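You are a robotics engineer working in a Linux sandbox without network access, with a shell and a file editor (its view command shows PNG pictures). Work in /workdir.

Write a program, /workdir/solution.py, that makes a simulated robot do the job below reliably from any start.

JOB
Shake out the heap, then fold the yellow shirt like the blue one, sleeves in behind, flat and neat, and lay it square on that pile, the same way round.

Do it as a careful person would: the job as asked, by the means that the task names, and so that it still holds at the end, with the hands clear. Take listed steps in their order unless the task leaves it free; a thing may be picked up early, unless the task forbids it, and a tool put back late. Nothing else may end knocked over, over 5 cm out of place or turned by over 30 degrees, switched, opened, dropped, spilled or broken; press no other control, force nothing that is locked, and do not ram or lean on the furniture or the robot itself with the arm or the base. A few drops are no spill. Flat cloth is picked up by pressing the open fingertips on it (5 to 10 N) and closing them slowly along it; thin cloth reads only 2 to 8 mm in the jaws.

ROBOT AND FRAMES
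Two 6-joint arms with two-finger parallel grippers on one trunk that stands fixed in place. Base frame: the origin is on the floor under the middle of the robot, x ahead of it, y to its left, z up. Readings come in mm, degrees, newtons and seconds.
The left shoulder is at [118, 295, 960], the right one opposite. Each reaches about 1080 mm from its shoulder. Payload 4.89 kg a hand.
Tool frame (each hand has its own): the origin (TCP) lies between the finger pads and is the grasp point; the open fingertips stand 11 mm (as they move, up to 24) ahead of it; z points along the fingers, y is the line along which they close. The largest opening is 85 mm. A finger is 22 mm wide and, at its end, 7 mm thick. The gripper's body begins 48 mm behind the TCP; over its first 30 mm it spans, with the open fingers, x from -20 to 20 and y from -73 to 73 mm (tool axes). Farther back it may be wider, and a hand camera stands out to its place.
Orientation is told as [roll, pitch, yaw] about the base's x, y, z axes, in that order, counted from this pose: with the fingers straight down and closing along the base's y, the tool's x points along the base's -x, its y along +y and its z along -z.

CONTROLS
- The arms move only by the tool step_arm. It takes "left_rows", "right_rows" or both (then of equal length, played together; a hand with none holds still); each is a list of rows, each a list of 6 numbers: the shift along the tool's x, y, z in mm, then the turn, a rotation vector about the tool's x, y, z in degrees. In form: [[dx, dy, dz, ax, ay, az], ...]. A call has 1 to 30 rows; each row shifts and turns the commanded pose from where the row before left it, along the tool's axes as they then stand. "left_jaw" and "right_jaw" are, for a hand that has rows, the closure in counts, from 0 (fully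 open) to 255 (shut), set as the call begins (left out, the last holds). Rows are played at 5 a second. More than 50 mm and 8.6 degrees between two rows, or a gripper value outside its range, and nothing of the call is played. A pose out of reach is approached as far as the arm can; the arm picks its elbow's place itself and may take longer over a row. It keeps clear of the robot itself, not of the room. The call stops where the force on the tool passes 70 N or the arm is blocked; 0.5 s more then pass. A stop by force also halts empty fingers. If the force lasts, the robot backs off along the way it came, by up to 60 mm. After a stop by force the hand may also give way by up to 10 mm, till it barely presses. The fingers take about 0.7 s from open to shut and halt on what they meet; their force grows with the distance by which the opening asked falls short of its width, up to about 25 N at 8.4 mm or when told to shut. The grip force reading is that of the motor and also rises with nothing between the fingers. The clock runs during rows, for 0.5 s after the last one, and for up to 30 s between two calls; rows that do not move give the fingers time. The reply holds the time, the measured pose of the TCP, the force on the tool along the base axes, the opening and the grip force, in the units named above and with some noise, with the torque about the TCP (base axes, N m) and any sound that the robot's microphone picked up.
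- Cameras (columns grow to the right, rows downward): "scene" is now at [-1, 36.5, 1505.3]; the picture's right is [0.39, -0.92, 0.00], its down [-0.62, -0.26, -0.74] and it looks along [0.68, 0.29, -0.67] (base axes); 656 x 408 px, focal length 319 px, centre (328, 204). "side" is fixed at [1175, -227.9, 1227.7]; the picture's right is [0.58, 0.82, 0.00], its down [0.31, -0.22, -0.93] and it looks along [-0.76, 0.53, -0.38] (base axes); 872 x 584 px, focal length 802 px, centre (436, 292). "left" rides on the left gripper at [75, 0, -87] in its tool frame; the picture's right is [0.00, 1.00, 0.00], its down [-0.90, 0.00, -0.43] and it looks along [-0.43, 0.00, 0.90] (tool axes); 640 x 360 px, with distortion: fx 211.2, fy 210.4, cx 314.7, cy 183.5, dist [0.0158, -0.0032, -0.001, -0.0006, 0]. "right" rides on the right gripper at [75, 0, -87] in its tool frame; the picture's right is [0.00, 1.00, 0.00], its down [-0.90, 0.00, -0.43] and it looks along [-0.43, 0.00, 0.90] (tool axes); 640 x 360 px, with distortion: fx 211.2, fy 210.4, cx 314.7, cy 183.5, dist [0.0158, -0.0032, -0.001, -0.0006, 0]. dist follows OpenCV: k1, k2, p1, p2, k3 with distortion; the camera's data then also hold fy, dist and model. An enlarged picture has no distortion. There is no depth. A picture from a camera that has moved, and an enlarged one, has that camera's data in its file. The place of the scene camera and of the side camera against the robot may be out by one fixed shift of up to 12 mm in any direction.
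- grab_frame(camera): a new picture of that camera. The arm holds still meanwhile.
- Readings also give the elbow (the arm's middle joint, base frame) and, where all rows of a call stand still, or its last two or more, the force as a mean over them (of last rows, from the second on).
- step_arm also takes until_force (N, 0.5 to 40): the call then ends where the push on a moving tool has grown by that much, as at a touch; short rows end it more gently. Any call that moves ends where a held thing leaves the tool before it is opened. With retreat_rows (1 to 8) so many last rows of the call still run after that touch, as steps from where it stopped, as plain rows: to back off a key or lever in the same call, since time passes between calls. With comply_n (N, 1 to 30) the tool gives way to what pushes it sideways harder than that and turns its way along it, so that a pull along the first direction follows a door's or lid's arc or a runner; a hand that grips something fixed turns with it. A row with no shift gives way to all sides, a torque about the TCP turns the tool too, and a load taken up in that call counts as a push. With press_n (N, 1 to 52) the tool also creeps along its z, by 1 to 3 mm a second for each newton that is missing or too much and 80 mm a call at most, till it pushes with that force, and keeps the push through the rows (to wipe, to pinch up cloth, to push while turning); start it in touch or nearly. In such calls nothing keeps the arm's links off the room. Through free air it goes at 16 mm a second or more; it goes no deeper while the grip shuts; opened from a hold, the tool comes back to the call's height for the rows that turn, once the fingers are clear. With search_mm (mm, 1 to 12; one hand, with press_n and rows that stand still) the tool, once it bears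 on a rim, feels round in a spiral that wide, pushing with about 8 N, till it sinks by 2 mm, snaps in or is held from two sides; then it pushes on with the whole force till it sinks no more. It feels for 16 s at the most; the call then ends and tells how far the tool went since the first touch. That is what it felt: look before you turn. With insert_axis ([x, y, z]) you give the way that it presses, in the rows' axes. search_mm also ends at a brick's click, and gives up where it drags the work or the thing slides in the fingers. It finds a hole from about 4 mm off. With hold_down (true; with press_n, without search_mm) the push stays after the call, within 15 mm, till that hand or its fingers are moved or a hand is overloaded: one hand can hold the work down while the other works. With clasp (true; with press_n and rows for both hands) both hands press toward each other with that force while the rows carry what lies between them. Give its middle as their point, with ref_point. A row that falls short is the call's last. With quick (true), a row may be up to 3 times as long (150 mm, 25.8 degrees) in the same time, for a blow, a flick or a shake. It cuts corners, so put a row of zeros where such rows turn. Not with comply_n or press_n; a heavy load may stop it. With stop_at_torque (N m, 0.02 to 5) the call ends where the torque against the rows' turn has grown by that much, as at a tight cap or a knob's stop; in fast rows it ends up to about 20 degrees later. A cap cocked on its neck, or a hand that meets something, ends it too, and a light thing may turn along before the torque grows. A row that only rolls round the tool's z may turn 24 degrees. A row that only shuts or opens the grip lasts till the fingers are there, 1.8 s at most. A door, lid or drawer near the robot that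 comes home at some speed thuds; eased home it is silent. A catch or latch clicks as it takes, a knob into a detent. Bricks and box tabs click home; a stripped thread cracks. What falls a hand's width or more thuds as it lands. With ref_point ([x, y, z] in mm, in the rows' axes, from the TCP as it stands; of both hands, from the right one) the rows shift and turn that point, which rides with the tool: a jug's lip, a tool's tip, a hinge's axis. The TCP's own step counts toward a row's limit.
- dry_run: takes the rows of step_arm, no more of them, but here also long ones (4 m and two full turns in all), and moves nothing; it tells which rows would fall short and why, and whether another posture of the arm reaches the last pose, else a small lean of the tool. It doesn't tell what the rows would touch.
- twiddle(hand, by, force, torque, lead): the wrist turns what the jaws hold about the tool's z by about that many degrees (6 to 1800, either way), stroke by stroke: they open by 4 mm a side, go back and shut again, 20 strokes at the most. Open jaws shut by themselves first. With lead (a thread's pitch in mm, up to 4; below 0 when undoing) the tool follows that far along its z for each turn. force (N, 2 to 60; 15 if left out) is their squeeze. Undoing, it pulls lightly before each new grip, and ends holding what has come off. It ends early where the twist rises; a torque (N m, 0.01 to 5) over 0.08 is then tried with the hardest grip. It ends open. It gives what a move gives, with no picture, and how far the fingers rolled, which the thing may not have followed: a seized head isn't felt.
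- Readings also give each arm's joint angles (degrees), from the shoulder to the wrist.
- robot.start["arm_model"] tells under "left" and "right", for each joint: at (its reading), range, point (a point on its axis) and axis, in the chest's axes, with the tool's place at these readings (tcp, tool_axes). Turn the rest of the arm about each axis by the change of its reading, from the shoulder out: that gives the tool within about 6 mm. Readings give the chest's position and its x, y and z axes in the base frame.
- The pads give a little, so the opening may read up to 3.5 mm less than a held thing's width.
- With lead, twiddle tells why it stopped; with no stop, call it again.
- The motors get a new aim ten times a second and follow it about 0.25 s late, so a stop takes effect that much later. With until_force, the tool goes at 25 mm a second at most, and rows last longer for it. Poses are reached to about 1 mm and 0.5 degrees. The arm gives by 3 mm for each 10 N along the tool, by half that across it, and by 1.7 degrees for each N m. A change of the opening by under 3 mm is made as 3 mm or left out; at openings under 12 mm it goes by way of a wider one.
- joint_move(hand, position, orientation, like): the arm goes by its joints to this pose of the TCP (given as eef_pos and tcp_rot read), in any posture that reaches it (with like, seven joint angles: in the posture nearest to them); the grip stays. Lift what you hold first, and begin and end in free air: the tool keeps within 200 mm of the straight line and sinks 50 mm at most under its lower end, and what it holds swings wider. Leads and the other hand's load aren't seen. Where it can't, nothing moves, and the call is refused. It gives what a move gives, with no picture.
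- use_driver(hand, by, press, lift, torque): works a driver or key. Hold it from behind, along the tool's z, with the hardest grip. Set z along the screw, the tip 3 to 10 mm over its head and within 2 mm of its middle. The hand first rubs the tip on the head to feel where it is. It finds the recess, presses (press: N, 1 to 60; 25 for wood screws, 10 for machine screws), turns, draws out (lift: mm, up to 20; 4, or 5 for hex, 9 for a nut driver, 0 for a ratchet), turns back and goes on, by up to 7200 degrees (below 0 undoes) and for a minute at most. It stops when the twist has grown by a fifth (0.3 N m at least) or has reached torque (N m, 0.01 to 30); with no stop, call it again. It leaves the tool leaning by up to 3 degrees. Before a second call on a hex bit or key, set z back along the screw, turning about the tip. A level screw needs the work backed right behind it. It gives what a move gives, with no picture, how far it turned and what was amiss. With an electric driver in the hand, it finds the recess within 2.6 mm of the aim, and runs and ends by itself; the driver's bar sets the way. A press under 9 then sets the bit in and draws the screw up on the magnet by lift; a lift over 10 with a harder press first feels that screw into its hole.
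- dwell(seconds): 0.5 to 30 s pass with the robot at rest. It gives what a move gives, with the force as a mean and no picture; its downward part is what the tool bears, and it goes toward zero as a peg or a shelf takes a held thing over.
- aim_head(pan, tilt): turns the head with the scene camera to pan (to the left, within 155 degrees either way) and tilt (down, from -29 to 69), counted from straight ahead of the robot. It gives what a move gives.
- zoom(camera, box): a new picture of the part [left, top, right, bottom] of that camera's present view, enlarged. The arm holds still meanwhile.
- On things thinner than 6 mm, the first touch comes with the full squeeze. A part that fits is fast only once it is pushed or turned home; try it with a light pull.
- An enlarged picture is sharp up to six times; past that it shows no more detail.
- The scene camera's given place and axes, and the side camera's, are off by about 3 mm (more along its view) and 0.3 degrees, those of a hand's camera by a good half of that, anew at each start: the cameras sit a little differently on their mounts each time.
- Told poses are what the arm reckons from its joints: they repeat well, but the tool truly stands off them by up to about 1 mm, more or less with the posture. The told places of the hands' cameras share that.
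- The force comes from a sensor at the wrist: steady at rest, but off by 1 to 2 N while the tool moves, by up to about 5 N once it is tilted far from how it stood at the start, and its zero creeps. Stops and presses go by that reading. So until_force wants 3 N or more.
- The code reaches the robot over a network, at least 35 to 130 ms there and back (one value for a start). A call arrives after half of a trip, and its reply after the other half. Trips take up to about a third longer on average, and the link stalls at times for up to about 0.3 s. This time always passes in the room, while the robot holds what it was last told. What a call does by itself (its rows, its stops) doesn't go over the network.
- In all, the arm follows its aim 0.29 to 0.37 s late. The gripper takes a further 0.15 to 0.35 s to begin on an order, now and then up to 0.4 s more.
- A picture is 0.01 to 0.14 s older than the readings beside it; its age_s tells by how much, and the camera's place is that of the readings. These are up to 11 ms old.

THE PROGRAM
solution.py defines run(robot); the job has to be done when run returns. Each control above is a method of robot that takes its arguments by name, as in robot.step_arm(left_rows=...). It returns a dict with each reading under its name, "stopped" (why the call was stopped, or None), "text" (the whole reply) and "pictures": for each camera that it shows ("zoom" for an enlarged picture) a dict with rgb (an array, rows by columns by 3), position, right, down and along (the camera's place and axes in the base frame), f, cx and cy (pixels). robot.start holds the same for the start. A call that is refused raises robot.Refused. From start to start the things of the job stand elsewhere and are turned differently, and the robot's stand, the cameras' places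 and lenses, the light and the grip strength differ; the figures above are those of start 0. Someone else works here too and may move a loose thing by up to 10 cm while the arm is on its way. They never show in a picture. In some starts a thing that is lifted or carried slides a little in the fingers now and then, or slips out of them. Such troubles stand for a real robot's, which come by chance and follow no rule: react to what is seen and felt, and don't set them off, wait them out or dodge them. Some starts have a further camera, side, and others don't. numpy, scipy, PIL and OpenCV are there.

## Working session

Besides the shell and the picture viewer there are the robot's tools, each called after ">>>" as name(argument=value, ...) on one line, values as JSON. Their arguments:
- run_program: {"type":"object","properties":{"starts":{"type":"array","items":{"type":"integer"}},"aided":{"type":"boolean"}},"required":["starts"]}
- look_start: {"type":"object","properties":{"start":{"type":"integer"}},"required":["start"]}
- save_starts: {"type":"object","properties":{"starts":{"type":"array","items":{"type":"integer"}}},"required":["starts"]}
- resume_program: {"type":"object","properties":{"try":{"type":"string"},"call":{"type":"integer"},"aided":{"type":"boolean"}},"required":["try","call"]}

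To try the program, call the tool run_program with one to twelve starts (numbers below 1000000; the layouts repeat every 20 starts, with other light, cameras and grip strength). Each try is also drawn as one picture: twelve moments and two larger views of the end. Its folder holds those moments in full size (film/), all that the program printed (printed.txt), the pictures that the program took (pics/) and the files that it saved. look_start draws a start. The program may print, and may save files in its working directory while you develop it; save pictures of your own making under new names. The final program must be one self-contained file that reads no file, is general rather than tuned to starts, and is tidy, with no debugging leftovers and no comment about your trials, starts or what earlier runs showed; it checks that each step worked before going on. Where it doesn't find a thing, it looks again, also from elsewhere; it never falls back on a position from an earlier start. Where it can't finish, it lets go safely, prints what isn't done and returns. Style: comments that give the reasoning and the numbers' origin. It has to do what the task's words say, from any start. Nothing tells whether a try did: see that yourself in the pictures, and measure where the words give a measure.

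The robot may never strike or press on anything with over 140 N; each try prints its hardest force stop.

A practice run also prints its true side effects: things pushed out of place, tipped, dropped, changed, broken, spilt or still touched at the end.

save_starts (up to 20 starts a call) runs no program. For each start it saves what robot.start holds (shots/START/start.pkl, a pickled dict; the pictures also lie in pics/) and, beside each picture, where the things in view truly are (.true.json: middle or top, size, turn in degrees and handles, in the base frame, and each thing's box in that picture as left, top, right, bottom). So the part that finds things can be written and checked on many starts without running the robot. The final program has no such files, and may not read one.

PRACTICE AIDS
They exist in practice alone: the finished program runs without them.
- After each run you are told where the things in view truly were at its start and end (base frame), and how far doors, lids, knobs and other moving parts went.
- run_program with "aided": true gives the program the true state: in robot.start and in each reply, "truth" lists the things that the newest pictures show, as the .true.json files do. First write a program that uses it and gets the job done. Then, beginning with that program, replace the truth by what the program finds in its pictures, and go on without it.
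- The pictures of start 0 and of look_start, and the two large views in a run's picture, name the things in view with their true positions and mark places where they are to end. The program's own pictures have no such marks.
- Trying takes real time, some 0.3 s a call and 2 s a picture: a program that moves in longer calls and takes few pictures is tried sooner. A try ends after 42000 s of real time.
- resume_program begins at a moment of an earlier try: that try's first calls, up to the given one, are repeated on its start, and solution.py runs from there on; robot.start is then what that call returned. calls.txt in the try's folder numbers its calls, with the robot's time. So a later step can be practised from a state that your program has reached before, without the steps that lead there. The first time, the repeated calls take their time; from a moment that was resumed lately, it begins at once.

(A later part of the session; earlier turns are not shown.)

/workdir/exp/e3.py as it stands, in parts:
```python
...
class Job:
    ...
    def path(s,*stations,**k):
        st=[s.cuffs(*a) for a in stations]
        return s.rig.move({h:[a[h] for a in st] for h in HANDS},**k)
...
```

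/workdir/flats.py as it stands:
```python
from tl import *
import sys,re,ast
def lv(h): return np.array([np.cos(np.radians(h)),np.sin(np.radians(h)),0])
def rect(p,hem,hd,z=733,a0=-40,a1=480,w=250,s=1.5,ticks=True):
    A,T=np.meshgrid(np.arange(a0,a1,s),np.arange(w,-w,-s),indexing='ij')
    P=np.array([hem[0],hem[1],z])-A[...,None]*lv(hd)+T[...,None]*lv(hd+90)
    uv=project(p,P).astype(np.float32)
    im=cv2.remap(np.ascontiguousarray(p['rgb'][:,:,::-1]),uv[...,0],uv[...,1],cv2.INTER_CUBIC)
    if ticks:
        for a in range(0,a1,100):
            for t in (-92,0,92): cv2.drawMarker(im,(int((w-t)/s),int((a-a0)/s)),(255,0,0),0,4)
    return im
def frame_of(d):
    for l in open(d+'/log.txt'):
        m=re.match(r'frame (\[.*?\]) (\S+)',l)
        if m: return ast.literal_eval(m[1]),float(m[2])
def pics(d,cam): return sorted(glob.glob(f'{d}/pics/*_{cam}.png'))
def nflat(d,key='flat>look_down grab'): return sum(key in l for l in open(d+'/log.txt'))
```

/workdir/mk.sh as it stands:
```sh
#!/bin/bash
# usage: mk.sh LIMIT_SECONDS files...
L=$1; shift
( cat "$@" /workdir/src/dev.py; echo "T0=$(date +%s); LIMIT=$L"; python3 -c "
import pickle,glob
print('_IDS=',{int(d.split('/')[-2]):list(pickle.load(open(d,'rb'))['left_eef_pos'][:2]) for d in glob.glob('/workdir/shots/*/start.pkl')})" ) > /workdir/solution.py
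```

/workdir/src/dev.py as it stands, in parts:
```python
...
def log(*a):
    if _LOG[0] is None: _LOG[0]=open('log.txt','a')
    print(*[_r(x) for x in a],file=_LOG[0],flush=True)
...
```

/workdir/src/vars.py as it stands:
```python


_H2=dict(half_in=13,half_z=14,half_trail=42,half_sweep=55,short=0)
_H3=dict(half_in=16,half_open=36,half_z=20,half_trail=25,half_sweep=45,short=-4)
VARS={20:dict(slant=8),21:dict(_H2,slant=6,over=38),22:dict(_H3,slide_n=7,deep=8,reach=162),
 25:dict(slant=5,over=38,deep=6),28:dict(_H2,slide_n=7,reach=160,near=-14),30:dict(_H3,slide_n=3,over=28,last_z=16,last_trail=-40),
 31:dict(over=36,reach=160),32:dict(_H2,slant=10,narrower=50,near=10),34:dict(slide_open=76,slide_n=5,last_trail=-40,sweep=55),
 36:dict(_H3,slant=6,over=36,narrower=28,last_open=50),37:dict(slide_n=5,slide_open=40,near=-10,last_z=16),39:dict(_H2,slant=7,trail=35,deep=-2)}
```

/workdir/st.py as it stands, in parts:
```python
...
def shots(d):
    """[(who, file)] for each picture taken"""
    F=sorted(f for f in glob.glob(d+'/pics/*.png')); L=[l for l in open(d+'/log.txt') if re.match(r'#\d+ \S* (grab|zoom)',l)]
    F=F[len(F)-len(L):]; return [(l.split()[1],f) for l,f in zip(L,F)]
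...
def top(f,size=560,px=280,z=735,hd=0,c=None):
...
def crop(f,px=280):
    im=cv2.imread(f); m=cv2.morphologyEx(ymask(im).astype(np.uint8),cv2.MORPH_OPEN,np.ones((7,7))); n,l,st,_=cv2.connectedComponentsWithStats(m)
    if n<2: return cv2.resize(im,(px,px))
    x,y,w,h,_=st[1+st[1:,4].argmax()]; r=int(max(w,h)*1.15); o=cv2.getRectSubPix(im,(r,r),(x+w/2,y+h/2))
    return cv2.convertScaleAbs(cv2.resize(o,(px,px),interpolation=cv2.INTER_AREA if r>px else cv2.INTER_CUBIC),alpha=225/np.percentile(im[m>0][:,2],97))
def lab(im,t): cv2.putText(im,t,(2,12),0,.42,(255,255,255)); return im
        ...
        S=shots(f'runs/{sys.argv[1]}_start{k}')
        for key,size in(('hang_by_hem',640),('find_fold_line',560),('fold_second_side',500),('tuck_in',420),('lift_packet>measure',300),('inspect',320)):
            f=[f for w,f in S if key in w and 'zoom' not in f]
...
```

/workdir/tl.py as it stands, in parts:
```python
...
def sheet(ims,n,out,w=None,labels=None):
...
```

View /workdir/v/a.png

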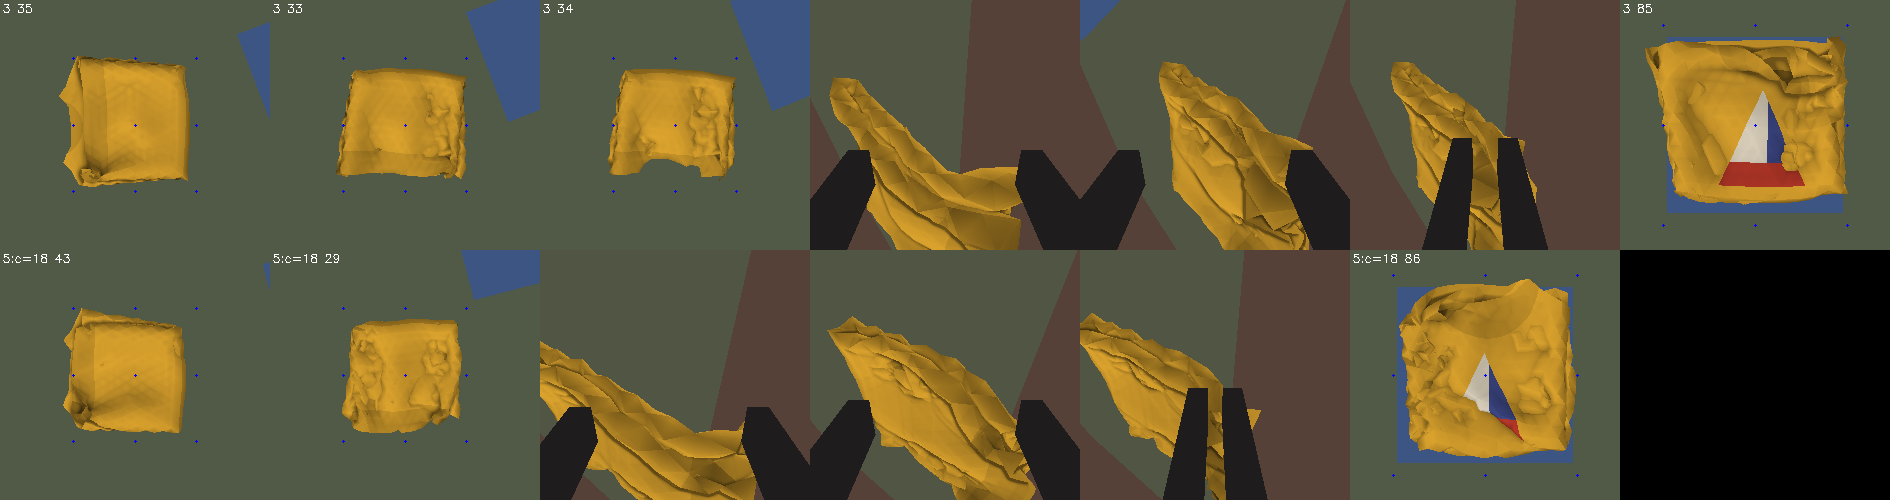

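```bash
cd /workdir; ./mk.sh 11500 src/a_core.py src/b_see.py src/c_job.py src/d_fold.py src/vars.py; cp -r src exp/src_014; sed -i "s/lift_packet>measure/bring_to_edge>measure/" st.py
```

```text
(no output)
```

>>> run_program(starts=[20,21,22,25,28,30,31,32,34,36,37,39], aided=true)

```text
start 20: the program ran to its end; ended at 233 s after 133 calls; force stops 0; side effects: none; picture: runs/015_start20/film.png
truly, at the start (base frame, mm): yellow shirt middle [749.0, 329.0, 753.0], its own corners (two of the hem, then the upper outer ends) [[662.0, 290.0, 732.0], [660.0, 359.0, 733.0], [748.0, 403.0, 743.0], [812.0, 296.0, 735.0]], the middle of its top edge [771.0, 384.0, 732.0], 20% lying open; folded blue shirt middle [675.0, -61.0, 768.0], turned -80.0 degrees; folded white shirt middle [668.0, -57.0, 743.0], turned -82.0 degrees
truly, at the end (base frame, mm): yellow shirt middle [646.0, -64.0, 799.0], its own corners (two of the hem, then the upper outer ends) [[600.0, 5.0, 796.0], [613.0, -15.0, 790.0], [710.0, -60.0, 789.0], [714.0, -51.0, 787.0]], the middle of its top edge [755.0, -46.0, 783.0], 20% lying open; folded blue shirt middle [675.0, -61.0, 768.0], turned -80.0 degrees; china cabinet right door middle [401.0, -608.0, 1127.0], turned to 0.0 degrees (shut 0.0, open 100.0); folded white shirt middle [668.0, -57.0, 743.0], turned -82.0 degrees
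truly, parts that move: china cabinet right door turns from 0 (shut) to 100 (open) degrees: 0 at the start, 0 to 0 on the way, 0 at the end

start 21: the program ran to its end; ended at 263 s after 150 calls; force stops 0; side effects: none; picture: runs/015_start21/film.png
truly, at the start (base frame, mm): yellow shirt middle [694.0, 342.0, 754.0], its own corners (two of the hem, then the upper outer ends) [[681.0, 246.0, 735.0], [606.0, 428.0, 733.0], [670.0, 385.0, 738.0], [749.0, 348.0, 733.0]], the middle of its top edge [628.0, 318.0, 731.0], 20% lying open; folded blue shirt middle [657.0, -83.0, 768.0], turned -97.0 degrees; folded white shirt middle [652.0, -87.0, 743.0], turned -100.0 degrees
truly, at the end (base frame, mm): yellow shirt middle [626.0, -76.0, 800.0], its own corners (two of the hem, then the upper outer ends) [[595.0, 1.0, 795.0], [606.0, -34.0, 792.0], [681.0, -85.0, 789.0], [681.0, -85.0, 786.0]], the middle of its top edge [724.0, -81.0, 788.0], 19% lying open; folded blue shirt middle [657.0, -83.0, 768.0], turned -97.0 degrees; china cabinet right door middle [351.0, -608.0, 1127.0], turned to 0.0 degrees (shut 0.0, open 100.0); folded white shirt middle [652.0, -87.0, 743.0], turned -100.0 degrees
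truly, parts that move: china cabinet right door turns from 0 (shut) to 100 (open) degrees: 0 at the start, 0 to 0 on the way, 0 at the end

start 22: the program ran to its end; ended at 215 s after 127 calls; force stops 0; side effects: none; picture: runs/015_start22/film.png
truly, at the start (base frame, mm): yellow shirt middle [694.0, 342.0, 754.0], its own corners (two of the hem, then the upper outer ends) [[681.0, 246.0, 735.0], [606.0, 428.0, 733.0], [670.0, 385.0, 738.0], [749.0, 348.0, 733.0]], the middle of its top edge [628.0, 318.0, 731.0], 20% lying open; folded blue shirt middle [760.0, -40.0, 768.0], turned -74.0 degrees; folded white shirt middle [754.0, -33.0, 743.0], turned -77.0 degrees
truly, at the end (base frame, mm): yellow shirt middle [733.0, -48.0, 800.0], its own corners (two of the hem, then the upper outer ends) [[719.0, -7.0, 806.0], [698.0, 26.0, 792.0], [770.0, -46.0, 795.0], [780.0, -20.0, 788.0]], the middle of its top edge [816.0, -41.0, 787.0], 22% lying open; china cabinet right door middle [351.0, -608.0, 1127.0], turned to 0.0 degrees (shut 0.0, open 100.0)
truly, parts that move: china cabinet right door turns from 0 (shut) to 100 (open) degrees: 0 at the start, 0 to 0 on the way, 0 at the end

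start 25: the program ran to its end; ended at 258 s after 149 calls; force stops 0; side effects: none; picture: runs/015_start25/film.png
truly, at the start (base frame, mm): yellow shirt middle [644.0, 292.0, 754.0], its own corners (two of the hem, then the upper outer ends) [[631.0, 196.0, 735.0], [556.0, 378.0, 733.0], [620.0, 335.0, 738.0], [699.0, 298.0, 733.0]], the middle of its top edge [578.0, 268.0, 731.0], 20% lying open; folded blue shirt middle [692.0, -93.0, 768.0], turned -76.0 degrees; folded white shirt middle [685.0, -86.0, 743.0], turned -78.0 degrees
truly, at the end (base frame, mm): yellow shirt middle [664.0, -102.0, 803.0], its own corners (two of the hem, then the upper outer ends) [[624.0, -37.0, 804.0], [632.0, -58.0, 792.0], [715.0, -93.0, 791.0], [719.0, -80.0, 786.0]], the middle of its top edge [756.0, -78.0, 793.0], 17% lying open; folded blue shirt middle [692.0, -93.0, 768.0], turned -76.0 degrees; folded white shirt middle [685.0, -86.0, 743.0], turned -78.0 degrees

start 28: the program ran to its end; ended at 224 s after 133 calls; force stops 0; side effects: none; picture: runs/015_start28/film.png
truly, at the start (base frame, mm): yellow shirt middle [644.0, 292.0, 754.0], its own corners (two of the hem, then the upper outer ends) [[631.0, 196.0, 735.0], [556.0, 378.0, 733.0], [620.0, 335.0, 738.0], [699.0, 298.0, 733.0]], the middle of its top edge [578.0, 268.0, 731.0], 20% lying open; folded blue shirt middle [584.0, -126.0, 768.0], turned -80.0 degrees; folded white shirt middle [577.0, -122.0, 743.0], turned -83.0 degrees
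truly, at the end (base frame, mm): yellow shirt middle [545.0, -121.0, 800.0], its own corners (two of the hem, then the upper outer ends) [[511.0, -52.0, 798.0], [517.0, -72.0, 795.0], [601.0, -128.0, 789.0], [606.0, -118.0, 786.0]], the middle of its top edge [641.0, -112.0, 788.0], 20% lying open; folded blue shirt middle [584.0, -126.0, 768.0], turned -80.0 degrees; folded white shirt middle [577.0, -122.0, 743.0], turned -83.0 degrees

start 30: the program ran to its end; ended at 225 s after 133 calls; force stops 0; side effects: none; picture: runs/015_start30/film.png
truly, at the start (base frame, mm): yellow shirt middle [706.0, 347.0, 754.0], its own corners (two of the hem, then the upper outer ends) [[719.0, 444.0, 735.0], [794.0, 262.0, 733.0], [731.0, 305.0, 738.0], [651.0, 342.0, 733.0]], the middle of its top edge [772.0, 371.0, 731.0], 20% lying open; folded blue shirt middle [670.0, -32.0, 768.0], turned -76.0 degrees; folded white shirt middle [664.0, -25.0, 743.0], turned -78.0 degrees
truly, at the end (base frame, mm): yellow shirt middle [644.0, -43.0, 801.0], its own corners (two of the hem, then the upper outer ends) [[591.0, 11.0, 810.0], [598.0, 12.0, 792.0], [703.0, -29.0, 787.0], [696.0, -11.0, 786.0]], the middle of its top edge [736.0, -9.0, 786.0], 18% lying open; china cabinet right door middle [351.0, -608.0, 1127.0], turned to 0.0 degrees (shut 0.0, open 100.0); folded blue shirt middle [677.0, -35.0, 768.0], turned -71.0 degrees; folded white shirt middle [671.0, -29.0, 743.0], turned -74.0 degrees
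truly, parts that move: china cabinet right door turns from 0 (shut) to 100 (open) degrees: 0 at the start, 0 to 0 on the way, 0 at the end

start 31: the program ran to its end; ended at 257 s after 148 calls; force stops 0; side effects: none; picture: runs/015_start31/film.png
truly, at the start (base frame, mm): yellow shirt middle [814.0, -187.0, 754.0], its own corners (two of the hem, then the upper outer ends) [[716.0, -180.0, 735.0], [894.0, -94.0, 733.0], [855.0, -160.0, 739.0], [822.0, -241.0, 733.0]], the middle of its top edge [786.0, -123.0, 731.0], 20% lying open; china cabinet left door middle [675.0, -708.0, 1127.0], turned to 0.0 degrees (shut 0.0, open 100.0); coffee cup middle [546.0, -783.0, 825.0], turned -177.0 degrees; folded blue shirt middle [539.0, -173.0, 768.0], turned -104.0 degrees; china cabinet right door middle [251.0, -708.0, 1127.0], turned to 0.0 degrees (shut 0.0, open 100.0); folded white shirt middle [531.0, -177.0, 743.0], turned -107.0 degrees; coffee cup middle [681.0, -783.0, 825.0], turned -177.0 degrees; coffee cup middle [812.0, -783.0, 825.0], turned -177.0 degrees
truly, at the end (base frame, mm): yellow shirt middle [514.0, -159.0, 801.0], its own corners (two of the hem, then the upper outer ends) [[511.0, -86.0, 799.0], [501.0, -81.0, 785.0], [576.0, -169.0, 789.0], [575.0, -167.0, 786.0]], the middle of its top edge [610.0, -183.0, 786.0], 18% lying open; folded blue shirt middle [539.0, -173.0, 768.0], turned -104.0 degrees; folded white shirt middle [531.0, -177.0, 743.0], turned -107.0 degrees
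truly, parts that move: china cabinet left door turns from 0 (shut) to 100 (open) degrees: 0 at the start, 0 to 0 on the way, 0 at the end; china cabinet right door turns from 0 (shut) to 100 (open) degrees: 0 at the start, 0 to 0 on the way, 0 at the end

start 32: the program ran to its end; ended at 237 s after 142 calls; force stops 0; side effects: none; picture: runs/015_start32/film.png
truly, at the start (base frame, mm): yellow shirt middle [651.0, 311.0, 753.0], its own corners (two of the hem, then the upper outer ends) [[738.0, 350.0, 732.0], [741.0, 281.0, 733.0], [652.0, 237.0, 743.0], [588.0, 344.0, 735.0]], the middle of its top edge [629.0, 256.0, 732.0], 20% lying open; folded blue shirt middle [661.0, -80.0, 768.0], turned -70.0 degrees; folded white shirt middle [655.0, -75.0, 743.0], turned -73.0 degrees
truly, at the end (base frame, mm): yellow shirt middle [634.0, -87.0, 801.0], its own corners (two of the hem, then the upper outer ends) [[611.0, -64.0, 809.0], [634.0, -42.0, 789.0], [679.0, -77.0, 787.0], [670.0, -44.0, 790.0]], the middle of its top edge [726.0, -61.0, 783.0], 20% lying open; folded blue shirt middle [661.0, -80.0, 768.0], turned -70.0 degrees; folded white shirt middle [655.0, -75.0, 743.0], turned -73.0 degrees

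start 34: the program ran to its end; ended at 229 s after 128 calls; force stops 0; side effects: none; picture: runs/015_start34/film.png
truly, at the start (base frame, mm): yellow shirt middle [694.0, 342.0, 754.0], its own corners (two of the hem, then the upper outer ends) [[681.0, 246.0, 735.0], [606.0, 428.0, 733.0], [670.0, 385.0, 738.0], [749.0, 348.0, 733.0]], the middle of its top edge [628.0, 318.0, 731.0], 20% lying open; folded blue shirt middle [675.0, -44.0, 768.0], turned -63.0 degrees; folded white shirt middle [670.0, -42.0, 743.0], turned -66.0 degrees
truly, at the end (base frame, mm): yellow shirt middle [605.0, -19.0, 783.0], its own corners (two of the hem, then the upper outer ends) [[517.0, 4.0, 748.0], [513.0, 30.0, 745.0], [701.0, -48.0, 782.0], [647.0, 21.0, 788.0]], the middle of its top edge [735.0, -21.0, 783.0], 24% lying open; china cabinet right door middle [351.0, -608.0, 1127.0], turned to 0.0 degrees (shut 0.0, open 100.0); folded blue shirt middle [675.0, -46.0, 768.0], turned -61.0 degrees; folded white shirt middle [670.0, -42.0, 743.0], turned -66.0 degrees
truly, parts that move: china cabinet right door turns from 0 (shut) to 100 (open) degrees: 0 at the start, 0 to 0 on the way, 0 at the end

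start 36: the program ran to its end; ended at 233 s after 133 calls; force stops 0; side effects: none; picture: runs/015_start36/film.png
truly, at the start (base frame, mm): yellow shirt middle [701.0, 361.0, 753.0], its own corners (two of the hem, then the upper outer ends) [[788.0, 400.0, 732.0], [791.0, 331.0, 733.0], [702.0, 287.0, 743.0], [638.0, 394.0, 735.0]], the middle of its top edge [679.0, 306.0, 732.0], 20% lying open; folded blue shirt middle [734.0, -69.0, 768.0], turned -83.0 degrees; folded white shirt middle [727.0, -69.0, 743.0], turned -85.0 degrees
truly, at the end (base frame, mm): yellow shirt middle [709.0, -72.0, 804.0], its own corners (two of the hem, then the upper outer ends) [[682.0, -16.0, 791.0], [664.0, -30.0, 791.0], [773.0, -70.0, 786.0], [758.0, -46.0, 786.0]], the middle of its top edge [803.0, -58.0, 783.0], 18% lying open; china cabinet right door middle [351.0, -608.0, 1127.0], turned to 0.0 degrees (shut 0.0, open 100.0); folded blue shirt middle [734.0, -69.0, 768.0], turned -83.0 degrees
truly, parts that move: china cabinet right door turns from 0 (shut) to 100 (open) degrees: 0 at the start, 0 to 0 on the way, 0 at the end

start 37: the program ran to its end; ended at 248 s after 143 calls; force stops 0; side effects: none; picture: runs/015_start37/film.png
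truly, at the start (base frame, mm): yellow shirt middle [651.0, 311.0, 753.0], its own corners (two of the hem, then the upper outer ends) [[738.0, 350.0, 732.0], [741.0, 281.0, 733.0], [652.0, 237.0, 743.0], [588.0, 344.0, 735.0]], the middle of its top edge [629.0, 256.0, 732.0], 20% lying open; folded blue shirt middle [619.0, -99.0, 768.0], turned -97.0 degrees; folded white shirt middle [614.0, -103.0, 743.0], turned -99.0 degrees
truly, at the end (base frame, mm): yellow shirt middle [584.0, -94.0, 800.0], its own corners (two of the hem, then the upper outer ends) [[561.0, -21.0, 806.0], [555.0, -30.0, 793.0], [646.0, -101.0, 787.0], [647.0, -89.0, 787.0]], the middle of its top edge [684.0, -103.0, 785.0], 19% lying open; folded blue shirt middle [620.0, -98.0, 768.0], turned -98.0 degrees; folded white shirt middle [615.0, -102.0, 743.0], turned -101.0 degrees

start 39: the program ran to its end; ended at 227 s after 128 calls; force stops 0; side effects: none; picture: runs/015_start39/film.png
truly, at the start (base frame, mm): yellow shirt middle [694.0, 342.0, 754.0], its own corners (two of the hem, then the upper outer ends) [[681.0, 246.0, 735.0], [606.0, 428.0, 733.0], [670.0, 385.0, 738.0], [749.0, 348.0, 733.0]], the middle of its top edge [628.0, 318.0, 731.0], 20% lying open; folded blue shirt middle [686.0, -91.0, 768.0], turned -92.0 degrees; folded white shirt middle [683.0, -95.0, 743.0], turned -94.0 degrees
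truly, at the end (base frame, mm): yellow shirt middle [640.0, -83.0, 800.0], its own corners (two of the hem, then the upper outer ends) [[631.0, -5.0, 799.0], [614.0, -19.0, 795.0], [692.0, -101.0, 797.0], [691.0, -82.0, 789.0]], the middle of its top edge [733.0, -96.0, 788.0], 20% lying open; china cabinet right door middle [351.0, -608.0, 1127.0], turned to 0.0 degrees (shut 0.0, open 100.0); folded blue shirt middle [686.0, -91.0, 768.0], turned -92.0 degrees; folded white shirt middle [683.0, -95.0, 743.0], turned -94.0 degrees
truly, parts that move: china cabinet right door turns from 0 (shut) to 100 (open) degrees: 0 at the start, 0 to 0 on the way, 0 at the end
```

```bash
cd /workdir; mv exp/src_014 exp/src_015; cat st.py; for s in 20 21 22 25 28 30 31 32 34 36 37 39; do echo "== $s"; grep -E "^(VAR|top|packet|clamp|pouch|final|out|Traceback|.*Setback)" runs/015_start$s/log.txt | cut -c1-230; done
```

```text
"""stage pictures of real runs: st.py RUN starts..."""
from flats import *
def shots(d):
    """[(who, file)] for each picture taken"""
    F=sorted(f for f in glob.glob(d+'/pics/*.png')); L=[l for l in open(d+'/log.txt') if re.match(r'#\d+ \S* (grab|zoom)',l)]
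    F=F[len(F)-len(L):]; return [(l.split()[1],f) for l,f in zip(L,F)]
def ymask(im): h=cv2.cvtColor(im,cv2.COLOR_BGR2HSV); return (h[...,0]>16)&(h[...,0]<31)&(h[...,1]>120)
def top(f,size=560,px=280,z=735,hd=0,c=None):
    p=load(f)
    if c is None:
        im=ortho(p,z,350,1150,-350,750,5,False); m=cv2.morphologyEx(ymask(im).astype(np.uint8),cv2.MORPH_OPEN,np.ones((3,3))); n,l,st,_=cv2.connectedComponentsWithStats(m)
        if n<2: return np.zeros((px,px,3),np.uint8)
        x,y,w,h,_=st[1+st[1:,4].argmax()]; c=(1150-5*(y+h/2),750-5*(x+w/2))
    g=np.linspace(size/2,-size/2,px); P=np.array([c[0],c[1],z])+g[:,None,None]*lv(hd)+g[None,:,None]*lv(hd+90); uv=project(p,P).astype(np.float32)
    im=cv2.remap(np.ascontiguousarray(p['rgb'][:,:,::-1]),uv[...,0],uv[...,1],cv2.INTER_CUBIC); m=ymask(im)
    return cv2.convertScaleAbs(im,alpha=225/np.percentile(im[m][:,2],97)) if m.any() else im
def crop(f,px=280):
    im=cv2.imread(f); m=cv2.morphologyEx(ymask(im).astype(np.uint8),cv2.MORPH_OPEN,np.ones((7,7))); n,l,st,_=cv2.connectedComponentsWithStats(m)
    if n<2: return cv2.resize(im,(px,px))
    x,y,w,h,_=st[1+st[1:,4].argmax()]; r=int(max(w,h)*1.15); o=cv2.getRectSubPix(im,(r,r),(x+w/2,y+h/2))
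    return cv2.convertScaleAbs(cv2.resize(o,(px,px),interpolation=cv2.INTER_AREA if r>px else cv2.INTER_CUBIC),alpha=225/np.percentile(im[m>0][:,2],97))
def lab(im,t): cv2.putText(im,t,(2,12),0,.42,(255,255,255)); return im
if __name__=='__main__':
    ims=[]
    for k in sys.argv[2:]:
        S=shots(f'runs/{sys.argv[1]}_start{k}')
        for key,size in(('hang_by_hem',640),('find_fold_line',560),('fold_second_side',500),('tuck_in',420),('bring_to_edge>measure',300),('inspect',320)):
            f=[f for w,f in S if key in w and 'zoom' not in f]
            ims.append(lab(top(f[0 if 'hem' in key else -1],size,z=785 if key=='inspect' else 735),f'{k} {key} {size}') if f else np.zeros((280,280,3),np.uint8))
    sheet(ims,6,'v/a.png')
== 20
VAR {'slant': 8}
out 12.22 201.85
top [340.59, -8.03] 351.45 2.36 156.44
packet [626.2, 314.5, 730.0] 95.38 180.9 159.9 520.1 -106.09
packet [500.8, 135.1, 730.0] 177.38 170.76 161.63 520.1 19.27
packet [495.7, 133.9, 730.0] 177.93 163.98 160.46 520.1 24.4
clamp 50 0 133.9 122.46
pouch 135.98 [0, 0, 0, 117, 129, 132, 114, 87, 66, 66, 93, 132, 132, 132, 0, 0, 0]
final [-94.57, 90.51, -82.64, 91.92] 24020.0 [[-92.0, -93.0, -12.0, -94.0, -95.0], [77.0, 82.0, 79.0, 86.0, 82.0]] [[-79.0, -78.0, -79.0, -81.0, -82.0], [90.0, 86.0, 84.0, 86.0, 85.0]]
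== 21
VAR {'half_in': 13, 'half_z': 14, 'half_trail': 42, 'half_sweep': 55, 'short': 0, 'slant': 6, 'over': 38}
out 25.5 217.85
out 10.3 207.13
top [356.59, -4.14] 360.34 0.62 154.12
packet [595.1, 345.8, 729.8] 99.39 175.48 157.05 470.57 -124.54
packet [439.5, 124.2, 729.8] 177.81 168.18 160.44 470.57 31.11
clamp 40 0 124.21 122.44
pouch 140.18 [0, 0, 126, 132, 135, 126, 105, 87, 87, 117, 147, 147, 147, 0, 0, 0, 0]
final [-94.97, 88.01, -90.53, 89.35] 24316.0 [[-95.0, -65.0, -29.0, -54.0, -93.0], [71.0, 73.0, 77.0, 83.0, 87.0]] [[-88.0, -77.0, -81.0, -83.0, -85.0], [87.0, 83.0, 83.0, 79.0, 75.0]]
== 22
VAR {'half_in': 16, 'half_open': 36, 'half_z': 20, 'half_trail': 25, 'half_sweep': 45, 'short': -4, 'slide_n': 7, 'deep': 8, 'reach': 162}
out 10.37 190.09
top [339.96, 16.85] 354.63 -1.16 156.72
packet [627.8, 309.7, 729.7] 89.17 169.03 163.7 470.04 -157.8
packet [442.2, 128.3, 729.7] 174.33 168.16 164.42 470.04 27.8
clamp 40 5 128.33 126.42
pouch 140.16 [0, 0, 0, 123, 138, 141, 141, 141, 126, 105, 96, 123, 141, 138, 120, 0, 0]
final [-87.22, 96.37, -89.8, 95.72] 27240.0 [[-87.0, -85.0, -41.0, -40.0, -87.0], [93.0, 94.0, 94.0, 93.0, 93.0]] [[-89.0, -82.0, -81.0, -77.0, -73.0], [95.0, 93.0, 91.0, 89.0, 84.0]]
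== 25
VAR {'slant': 5, 'over': 38, 'deep': 6}
out 16.06 208.66
out 11.09 332.1
top [359.0, -0.84] 355.93 0.92 152.07
packet [577.0, 320.0, 729.6] 98.09 179.54 159.13 419.94 -157.08
packet [390.2, 86.7, 729.6] 174.25 166.13 159.22 419.94 29.77
clamp 35 5 86.75 121.22
pouch 138.13 [0, 0, 0, 0, 129, 153, 156, 156, 141, 108, 87, 108, 129, 147, 144, 0, 0]
final [-88.29, 74.67, -83.01, 98.21] 22612.0 [[-87.0, -81.0, -33.0, -43.0, -86.0], [61.0, 69.0, 68.0, 73.0, 70.0]] [[-76.0, -75.0, -78.0, -81.0, -77.0], [98.0, 95.0, 91.0, 87.0, 77.0]]
== 28
VAR {'half_in': 13, 'half_z': 14, 'half_trail': 42, 'half_sweep': 55, 'short': 0, 'slide_n': 7, 'reach': 160, 'near': -14}
out 7.88 210.72
top [353.01, 3.99] 355.13 -1.76 152.5
packet [615.0, 358.9, 730.4] 94.74 172.58 168.45 420.54 -194.47
packet [399.8, 72.2, 730.4] 179.51 159.2 165.38 420.54 20.74
packet [392.4, 64.0, 730.4] 180.0 159.0 164.0 420.54 28.11
clamp 35 0 64.0 126.0
pouch 131.0 [0, 0, 0, 141, 168, 171, 171, 150, 123, 111, 111, 150, 183, 183, 186, 0, 0]
final [-108.65, 70.7, -91.5, 82.04] 23800.0 [[-98.0, -50.0, -25.0, -104.0, -109.0], [62.0, 68.0, 67.0, 68.0, 70.0]] [[-91.0, -86.0, -89.0, -87.0, -88.0], [82.0, 78.0, 77.0, 82.0, 72.0]]
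== 30
VAR {'half_in': 16, 'half_open': 36, 'half_z': 20, 'half_trail': 25, 'half_sweep': 45, 'short': -4, 'slide_n': 3, 'over': 28, 'last_z': 16, 'last_trail': -40}
out 4.78 284.02
top [335.0, 12.06] 354.0 -0.95 155.26
packet [615.3, 360.0, 730.1] 103.06 175.61 165.6 470.28 -145.03
packet [451.7, 175.0, 730.1] 169.57 167.79 165.03 470.28 18.54
packet [447.0, 158.9, 730.1] 177.92 165.64 164.01 470.28 23.25
clamp 40 10 158.9 126.01
pouch 137.64 [0, 0, 0, 132, 162, 162, 162, 144, 108, 69, 90, 114, 141, 138, 0, 0, 0]
final [-92.65, 85.26, -83.31, 104.78] 21620.0 [[-89.0, -90.0, -39.0, -18.0, -75.0], [57.0, 67.0, 68.0, 79.0, 75.0]] [[-66.0, -71.0, -77.0, -82.0, -58.0], [103.0, 99.0, 92.0, 86.0, 80.0]]
== 31
VAR {'over': 36, 'reach': 160}
out 6.31 169.81
top [351.15, 1.81] 356.23 -1.15 157.81
packet [611.4, 311.8, 730.4] 85.73 186.88 162.4 370.4 -240.98
packet [352.8, 40.9, 730.4] 178.09 169.07 166.18 370.4 17.61
packet [342.0, 44.3, 730.4] 180.77 165.27 168.22 370.4 28.35
clamp 30 0 44.35 130.22
pouch 137.27 [0, 0, 36, 147, 150, 150, 135, 93, 69, 90, 108, 135, 132, 123, 0, 0, 0]
final [-88.57, 77.69, -89.56, 89.46] 21992.0 [[-88.0, -74.0, -21.0, -39.0, -86.0], [66.0, 73.0, 73.0, 72.0, 73.0]] [[-84.0, -85.0, -84.0, -85.0, -85.0], [86.0, 89.0, 83.0, 71.0, 65.0]]
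== 32
VAR {'half_in': 13, 'half_z': 14, 'half_trail': 42, 'half_sweep': 55, 'short': 0, 'slant': 10, 'narrower': 50, 'near': 10}
out 28.97 44.11
out 11.92 112.89
top [342.18, -12.26] 343.63 0.74 157.41
packet [608.3, 368.7, 729.7] 87.86 169.32 166.1 420.24 -188.08
packet [405.4, 99.6, 729.7] 177.56 160.72 181.05 420.24 14.89
packet [397.8, 97.4, 729.7] 179.18 160.01 184.4 420.24 22.48
clamp 35 5 97.35 134.4
pouch 132.01 [0, 81, 102, 123, 138, 141, 144, 147, 126, 87, 75, 96, 114, 132, 126, 0, 0]
final [-86.22, 76.47, -103.28, 100.12] 24276.0 [[-82.0, -86.0, -44.0, -16.0, -75.0], [59.0, 66.0, 67.0, 72.0, 72.0]] [[-80.0, -101.0, -102.0, -96.0, -75.0], [99.0, 98.0, 99.0, 93.0, 80.0]]
== 34
VAR {'slide_open': 76, 'slide_n': 5, 'last_trail': -40, 'sweep': 55}
out 7.88 322.05
top [345.09, 7.88] 352.06 1.16 154.05
packet [611.7, 377.7, 729.6] 97.99 182.8 164.06 469.84 -141.86
packet [445.0, 154.1, 729.6] 175.16 170.64 162.47 469.84 24.8
clamp 40 10 154.09 124.47
pouch 142.64 [234, 240, 237, 231, 213, 192, 168, 135, 96, 51, 69, 57, 33, 3, 0, 0, 0]
final [-123.76, 71.4, -151.1, 88.93] 26868.0 [[-119.0, -109.0, -39.0, -29.0, -56.0], [55.0, 67.0, 63.0, 65.0, 65.0]] [[-151.0, -124.0, -90.0, -71.0, -50.0], [55.0, 80.0, 87.0, 89.0, 86.0]]
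== 36
VAR {'half_in': 16, 'half_open': 36, 'half_z': 20, 'half_trail': 25, 'half_sweep': 45, 'short': -4, 'slant': 6, 'over': 36, 'narrower': 28, 'last_open': 50}
out 6.02 44.01
top [349.05, -5.39] 353.0 1.15 152.06
packet [592.4, 330.2, 730.0] 99.37 176.4 161.33 469.94 -122.45
packet [445.7, 132.8, 730.0] 172.18 166.27 162.21 469.94 24.24
packet [442.3, 121.7, 730.0] 176.94 159.15 160.92 469.94 27.6
clamp 40 0 121.69 132.92
pouch 131.15 [0, 0, 0, 54, 132, 144, 147, 129, 96, 57, 78, 102, 141, 141, 138, 0, 0]
final [-82.4, 88.24, -89.14, 97.45] 21636.0 [[-76.0, -79.0, -12.0, -16.0, -81.0], [65.0, 70.0, 70.0, 81.0, 80.0]] [[-73.0, -82.0, -84.0, -89.0, -82.0], [96.0, 93.0, 88.0, 86.0, 84.0]]
== 37
VAR {'slide_n': 5, 'slide_open': 40, 'near': -10, 'last_z': 16}
out 16.74 198.87
out 5.91 10.43
top [354.03, 2.04] 357.08 0.29 152.48
packet [602.6, 324.3, 729.9] 91.14 180.0 156.06 420.1 -182.46
packet [398.2, 119.1, 729.9] 174.69 168.91 157.91 420.1 21.88
packet [392.3, 106.0, 729.9] 180.0 167.0 158.0 420.1 27.8
clamp 35 10 106.0 120.0
pouch 139.0 [0, 0, 0, 36, 141, 147, 144, 141, 111, 87, 84, 102, 123, 120, 111, 0, 0]
final [-100.71, 77.6, -86.31, 94.42] 23232.0 [[-101.0, -101.0, -31.0, -36.0, -93.0], [67.0, 69.0, 71.0, 75.0, 69.0]] [[-75.0, -75.0, -79.0, -85.0, -80.0], [93.0, 87.0, 84.0, 81.0, 77.0]]
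== 39
VAR {'half_in': 13, 'half_z': 14, 'half_trail': 42, 'half_sweep': 55, 'short': 0, 'slant': 7, 'trail': 35, 'deep': -2}
out 11.6 222.9
top [358.54, 0.93] 353.57 1.04 153.65
packet [610.6, 366.6, 730.2] 89.03 172.02 157.22 470.04 -140.55
packet [444.8, 115.8, 730.2] 178.2 161.87 158.08 470.04 25.27
clamp 35 0 115.78 120.08
pouch 133.87 [0, 0, 0, 135, 144, 144, 135, 114, 96, 93, 120, 144, 141, 132, 6, 0, 0]
final [-108.59, 68.77, -93.42, 87.57] 24936.0 [[-104.0, -83.0, -42.0, -83.0, -106.0], [66.0, 67.0, 66.0, 61.0, 56.0]] [[-90.0, -81.0, -80.0, -79.0, -70.0], [84.0, 85.0, 86.0, 87.0, 56.0]]
```

```bash
cd /workdir; cat > fin.py <<'E'
"""final views: fin.py RUN starts..  (top view in the pile's frame + head close-up)"""
from st import *
HD=[10,-7,16,21,7,14,-11,20,9,12,14,-14,20,-4,27,-6,7,-7,-32,-2]
PX=[(675,-61),(657,-83),(760,-40),(700,-51),(710,-138),(692,-93),(758,-88),(708,-86),(584,-126),(810,-73),(670,-32),(539,-173),(661,-80),(754,-59),(675,-44),(737,-71),(734,-69),(619,-99),(760,-34),(686,-91)]
if __name__=='__main__':
    ims=[]
    for k in sys.argv[2:]:
        S=shots(f'runs/{sys.argv[1]}_start{k}'); i=int(k)%20
        f=[f for w,f in S if 'inspect' in w and 'zoom' not in f]; z=[f for w,f in S if 'inspect' in w and 'zoom' in f]
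        a=top(f[-1],300,320,790,HD[i],PX[i]) if f else np.zeros((320,320,3),np.uint8); r=int(92*320/300); cv2.rectangle(a,(160-r,160-r),(160+r,160+r),(255,255,255),1)
        ims+=[lab(a,k),crop(z[-1],320) if z else a*0]
    sheet(ims,6,'v/a.png')
E
python3 fin.py 015 20 21 22 25 28 30 31 32 34 36 37 39
```

```text
(no output)
```

View /workdir/v/a.png

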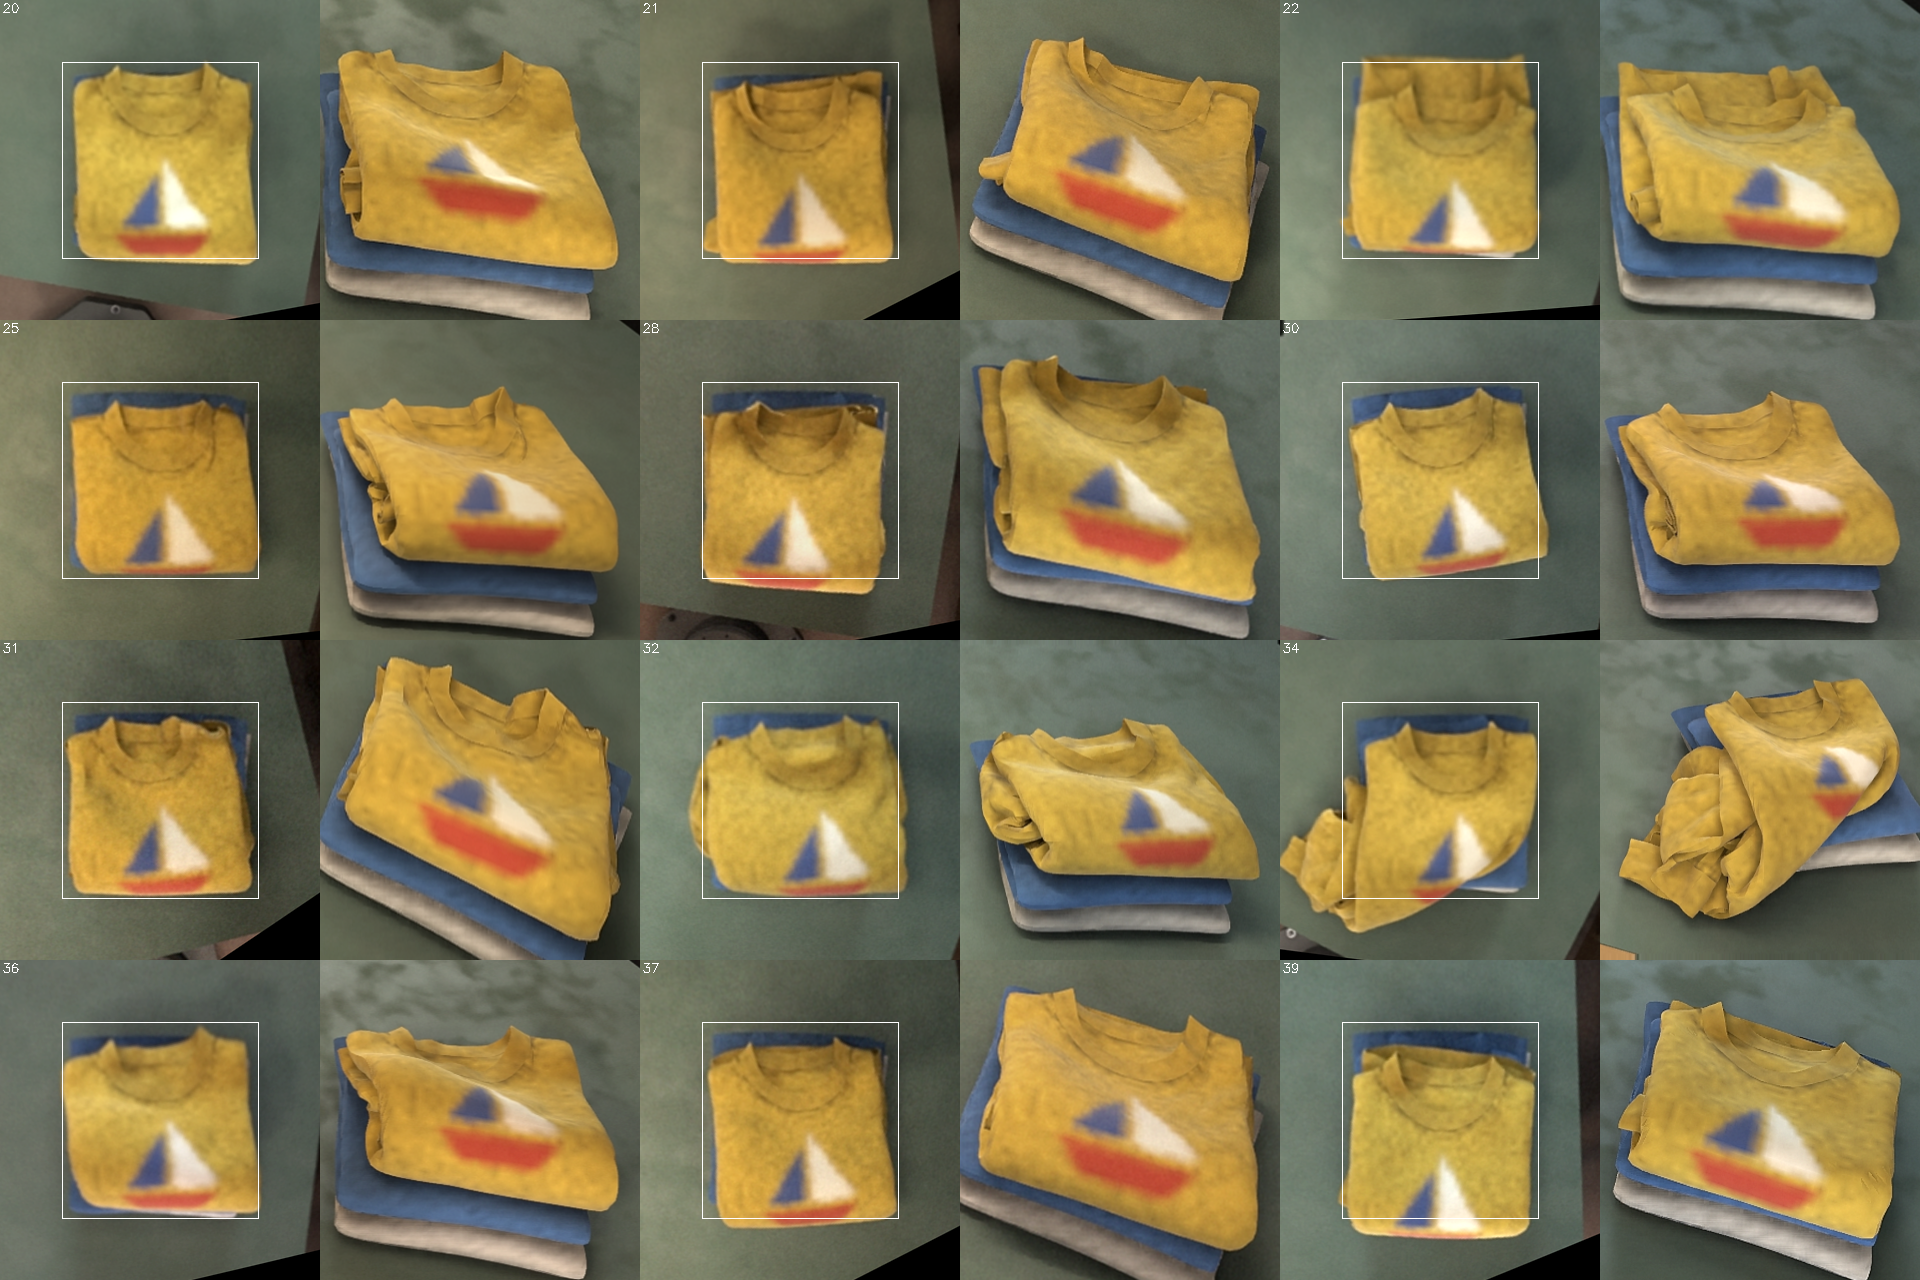

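```bash
cd /workdir; cat > tru.py <<'E'
"""true final measures in the pile's frame: tru.py RUN starts"""
import sys,re,numpy as np
from fin import HD,PX
for k in sys.argv[2:]:
    L=[l for l in open(f'runs/{sys.argv[1]}_start{k}/log.txt') if l.startswith('    truth')]; t=eval(L[-1].split('truth')[1]); i=int(k)%20; a=np.radians(HD[i]); R=np.array([[np.cos(a),np.sin(a)],[np.sin(a),-np.cos(a)]])
    loc=lambda p:[*np.round(R@(np.array(p[:2])-PX[i])).astype(int).tolist(),int(p[2]-781)]
    print(k,'top',t['top_z']-781,'open',t['lies_open'],'max open',max(eval(l.split('truth')[1])['lies_open'] for l in L),'centre',loc(t['centre']),'corners',[loc(p) for p in t['corners']],'neck',loc(t['neck']),[a for a in t if a not in('top_z','lies_open','centre','corners','neck','own_corners')])
E
python3 tru.py 015 20 21 22 25 28 30 31 32 34 36 37 39
cat > /tmp/q3.py <<'E'
import sys; sys.path.insert(0,'/workdir')
from st import *
ims=[]
for k in sys.argv[2:]:
    S=shots(f'runs/{sys.argv[1]}_start{k}')
    t=[f for w,f in S if 'tuck_in' in w and 'zoom' in f]; z=[f for w,f in S if 'bring_to_edge' in w and 'zoom' in f]; g=[f for w,f in S if 'bring_to_edge' in w and 'zoom' not in f]; p=[f for w,f in S if w.endswith('lay_on_pile') and 'zoom' in f]
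    ims+=[lab(crop(t[-1],270),k),top(g[0],280,270),crop(z[0],270),top(g[-1],280,270),crop(z[-1],270),crop(p[0],270),crop(p[1],270)]
sheet(ims,7,'v/a.png')
E
python3 /tmp/q3.py 015 20 21 22 25 28 34
```

```text
20 top 48.0 open 0.2 max open 0.79 centre [-29, -2, 18] corners [[72, 84, 14], [69, -77, 16], [-82, -72, 17], [-87, 86, 19]] neck [81, -1, 2] []
21 top 49.0 open 0.19 max open 0.79 centre [-32, -3, 19] corners [[67, -84, 3], [-78, -88, 20], [-90, 77, 17], [82, 75, 14]] neck [66, -10, 7] []
22 top 53.0 open 0.22 max open 0.77 centre [-28, 0, 19] corners [[100, 77, -1], [96, -70, 8], [-71, -82, 24], [-84, 82, 15]] neck [54, 16, 6] []
25 top 56.0 open 0.17 max open 0.78 centre [-29, 2, 22] corners [[63, 68, 16], [56, -83, 5], [-81, -58, 27], [-81, 84, 24]] neck [66, 1, 12] []
28 top 48.0 open 0.2 max open 0.78 centre [-38, -11, 19] corners [[67, 71, 9], [61, -90, 4], [-92, -81, 22], [-99, 68, 16]] neck [58, -5, 7] []
30 top 55.0 open 0.18 max open 0.77 centre [-28, 4, 20] corners [[70, 78, 9], [54, -83, 2], [-87, -55, 25], [-67, 97, 26]] neck [70, -6, 5] []
31 top 52.0 open 0.18 max open 0.79 centre [-28, -8, 20] corners [[57, -88, 6], [-82, -71, 19], [-78, 78, 25], [68, 61, 22]] neck [71, -7, 5] []
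32 top 53.0 open 0.2 max open 0.78 centre [-28, -3, 20] corners [[77, 71, 9], [40, -90, 3], [-71, -69, 12], [-84, 95, 10]] neck [68, 4, 2] []
34 top 46.0 open 0.24 max open 0.8 centre [-51, -54, 2] corners [[73, 47, 2], [-70, -179, -44], [-120, -134, -38], [-20, 82, 16]] neck [64, 7, 2] []
36 top 62.0 open 0.18 max open 0.82 centre [-25, 0, 23] corners [[70, 77, 19], [47, -90, 3], [-69, -63, 11], [-81, 88, 23]] neck [70, -3, 2] []
37 top 49.0 open 0.19 max open 0.76 centre [-35, -1, 19] corners [[62, -80, 4], [-96, -65, 20], [-84, 87, 21], [68, 76, 10]] neck [65, -4, 4] []
39 top 47.0 open 0.2 max open 0.81 centre [-46, -6, 19] corners [[63, -71, 9], [-95, -81, 11], [-105, 72, 13], [46, 85, 7]] neck [47, 3, 7] []
```

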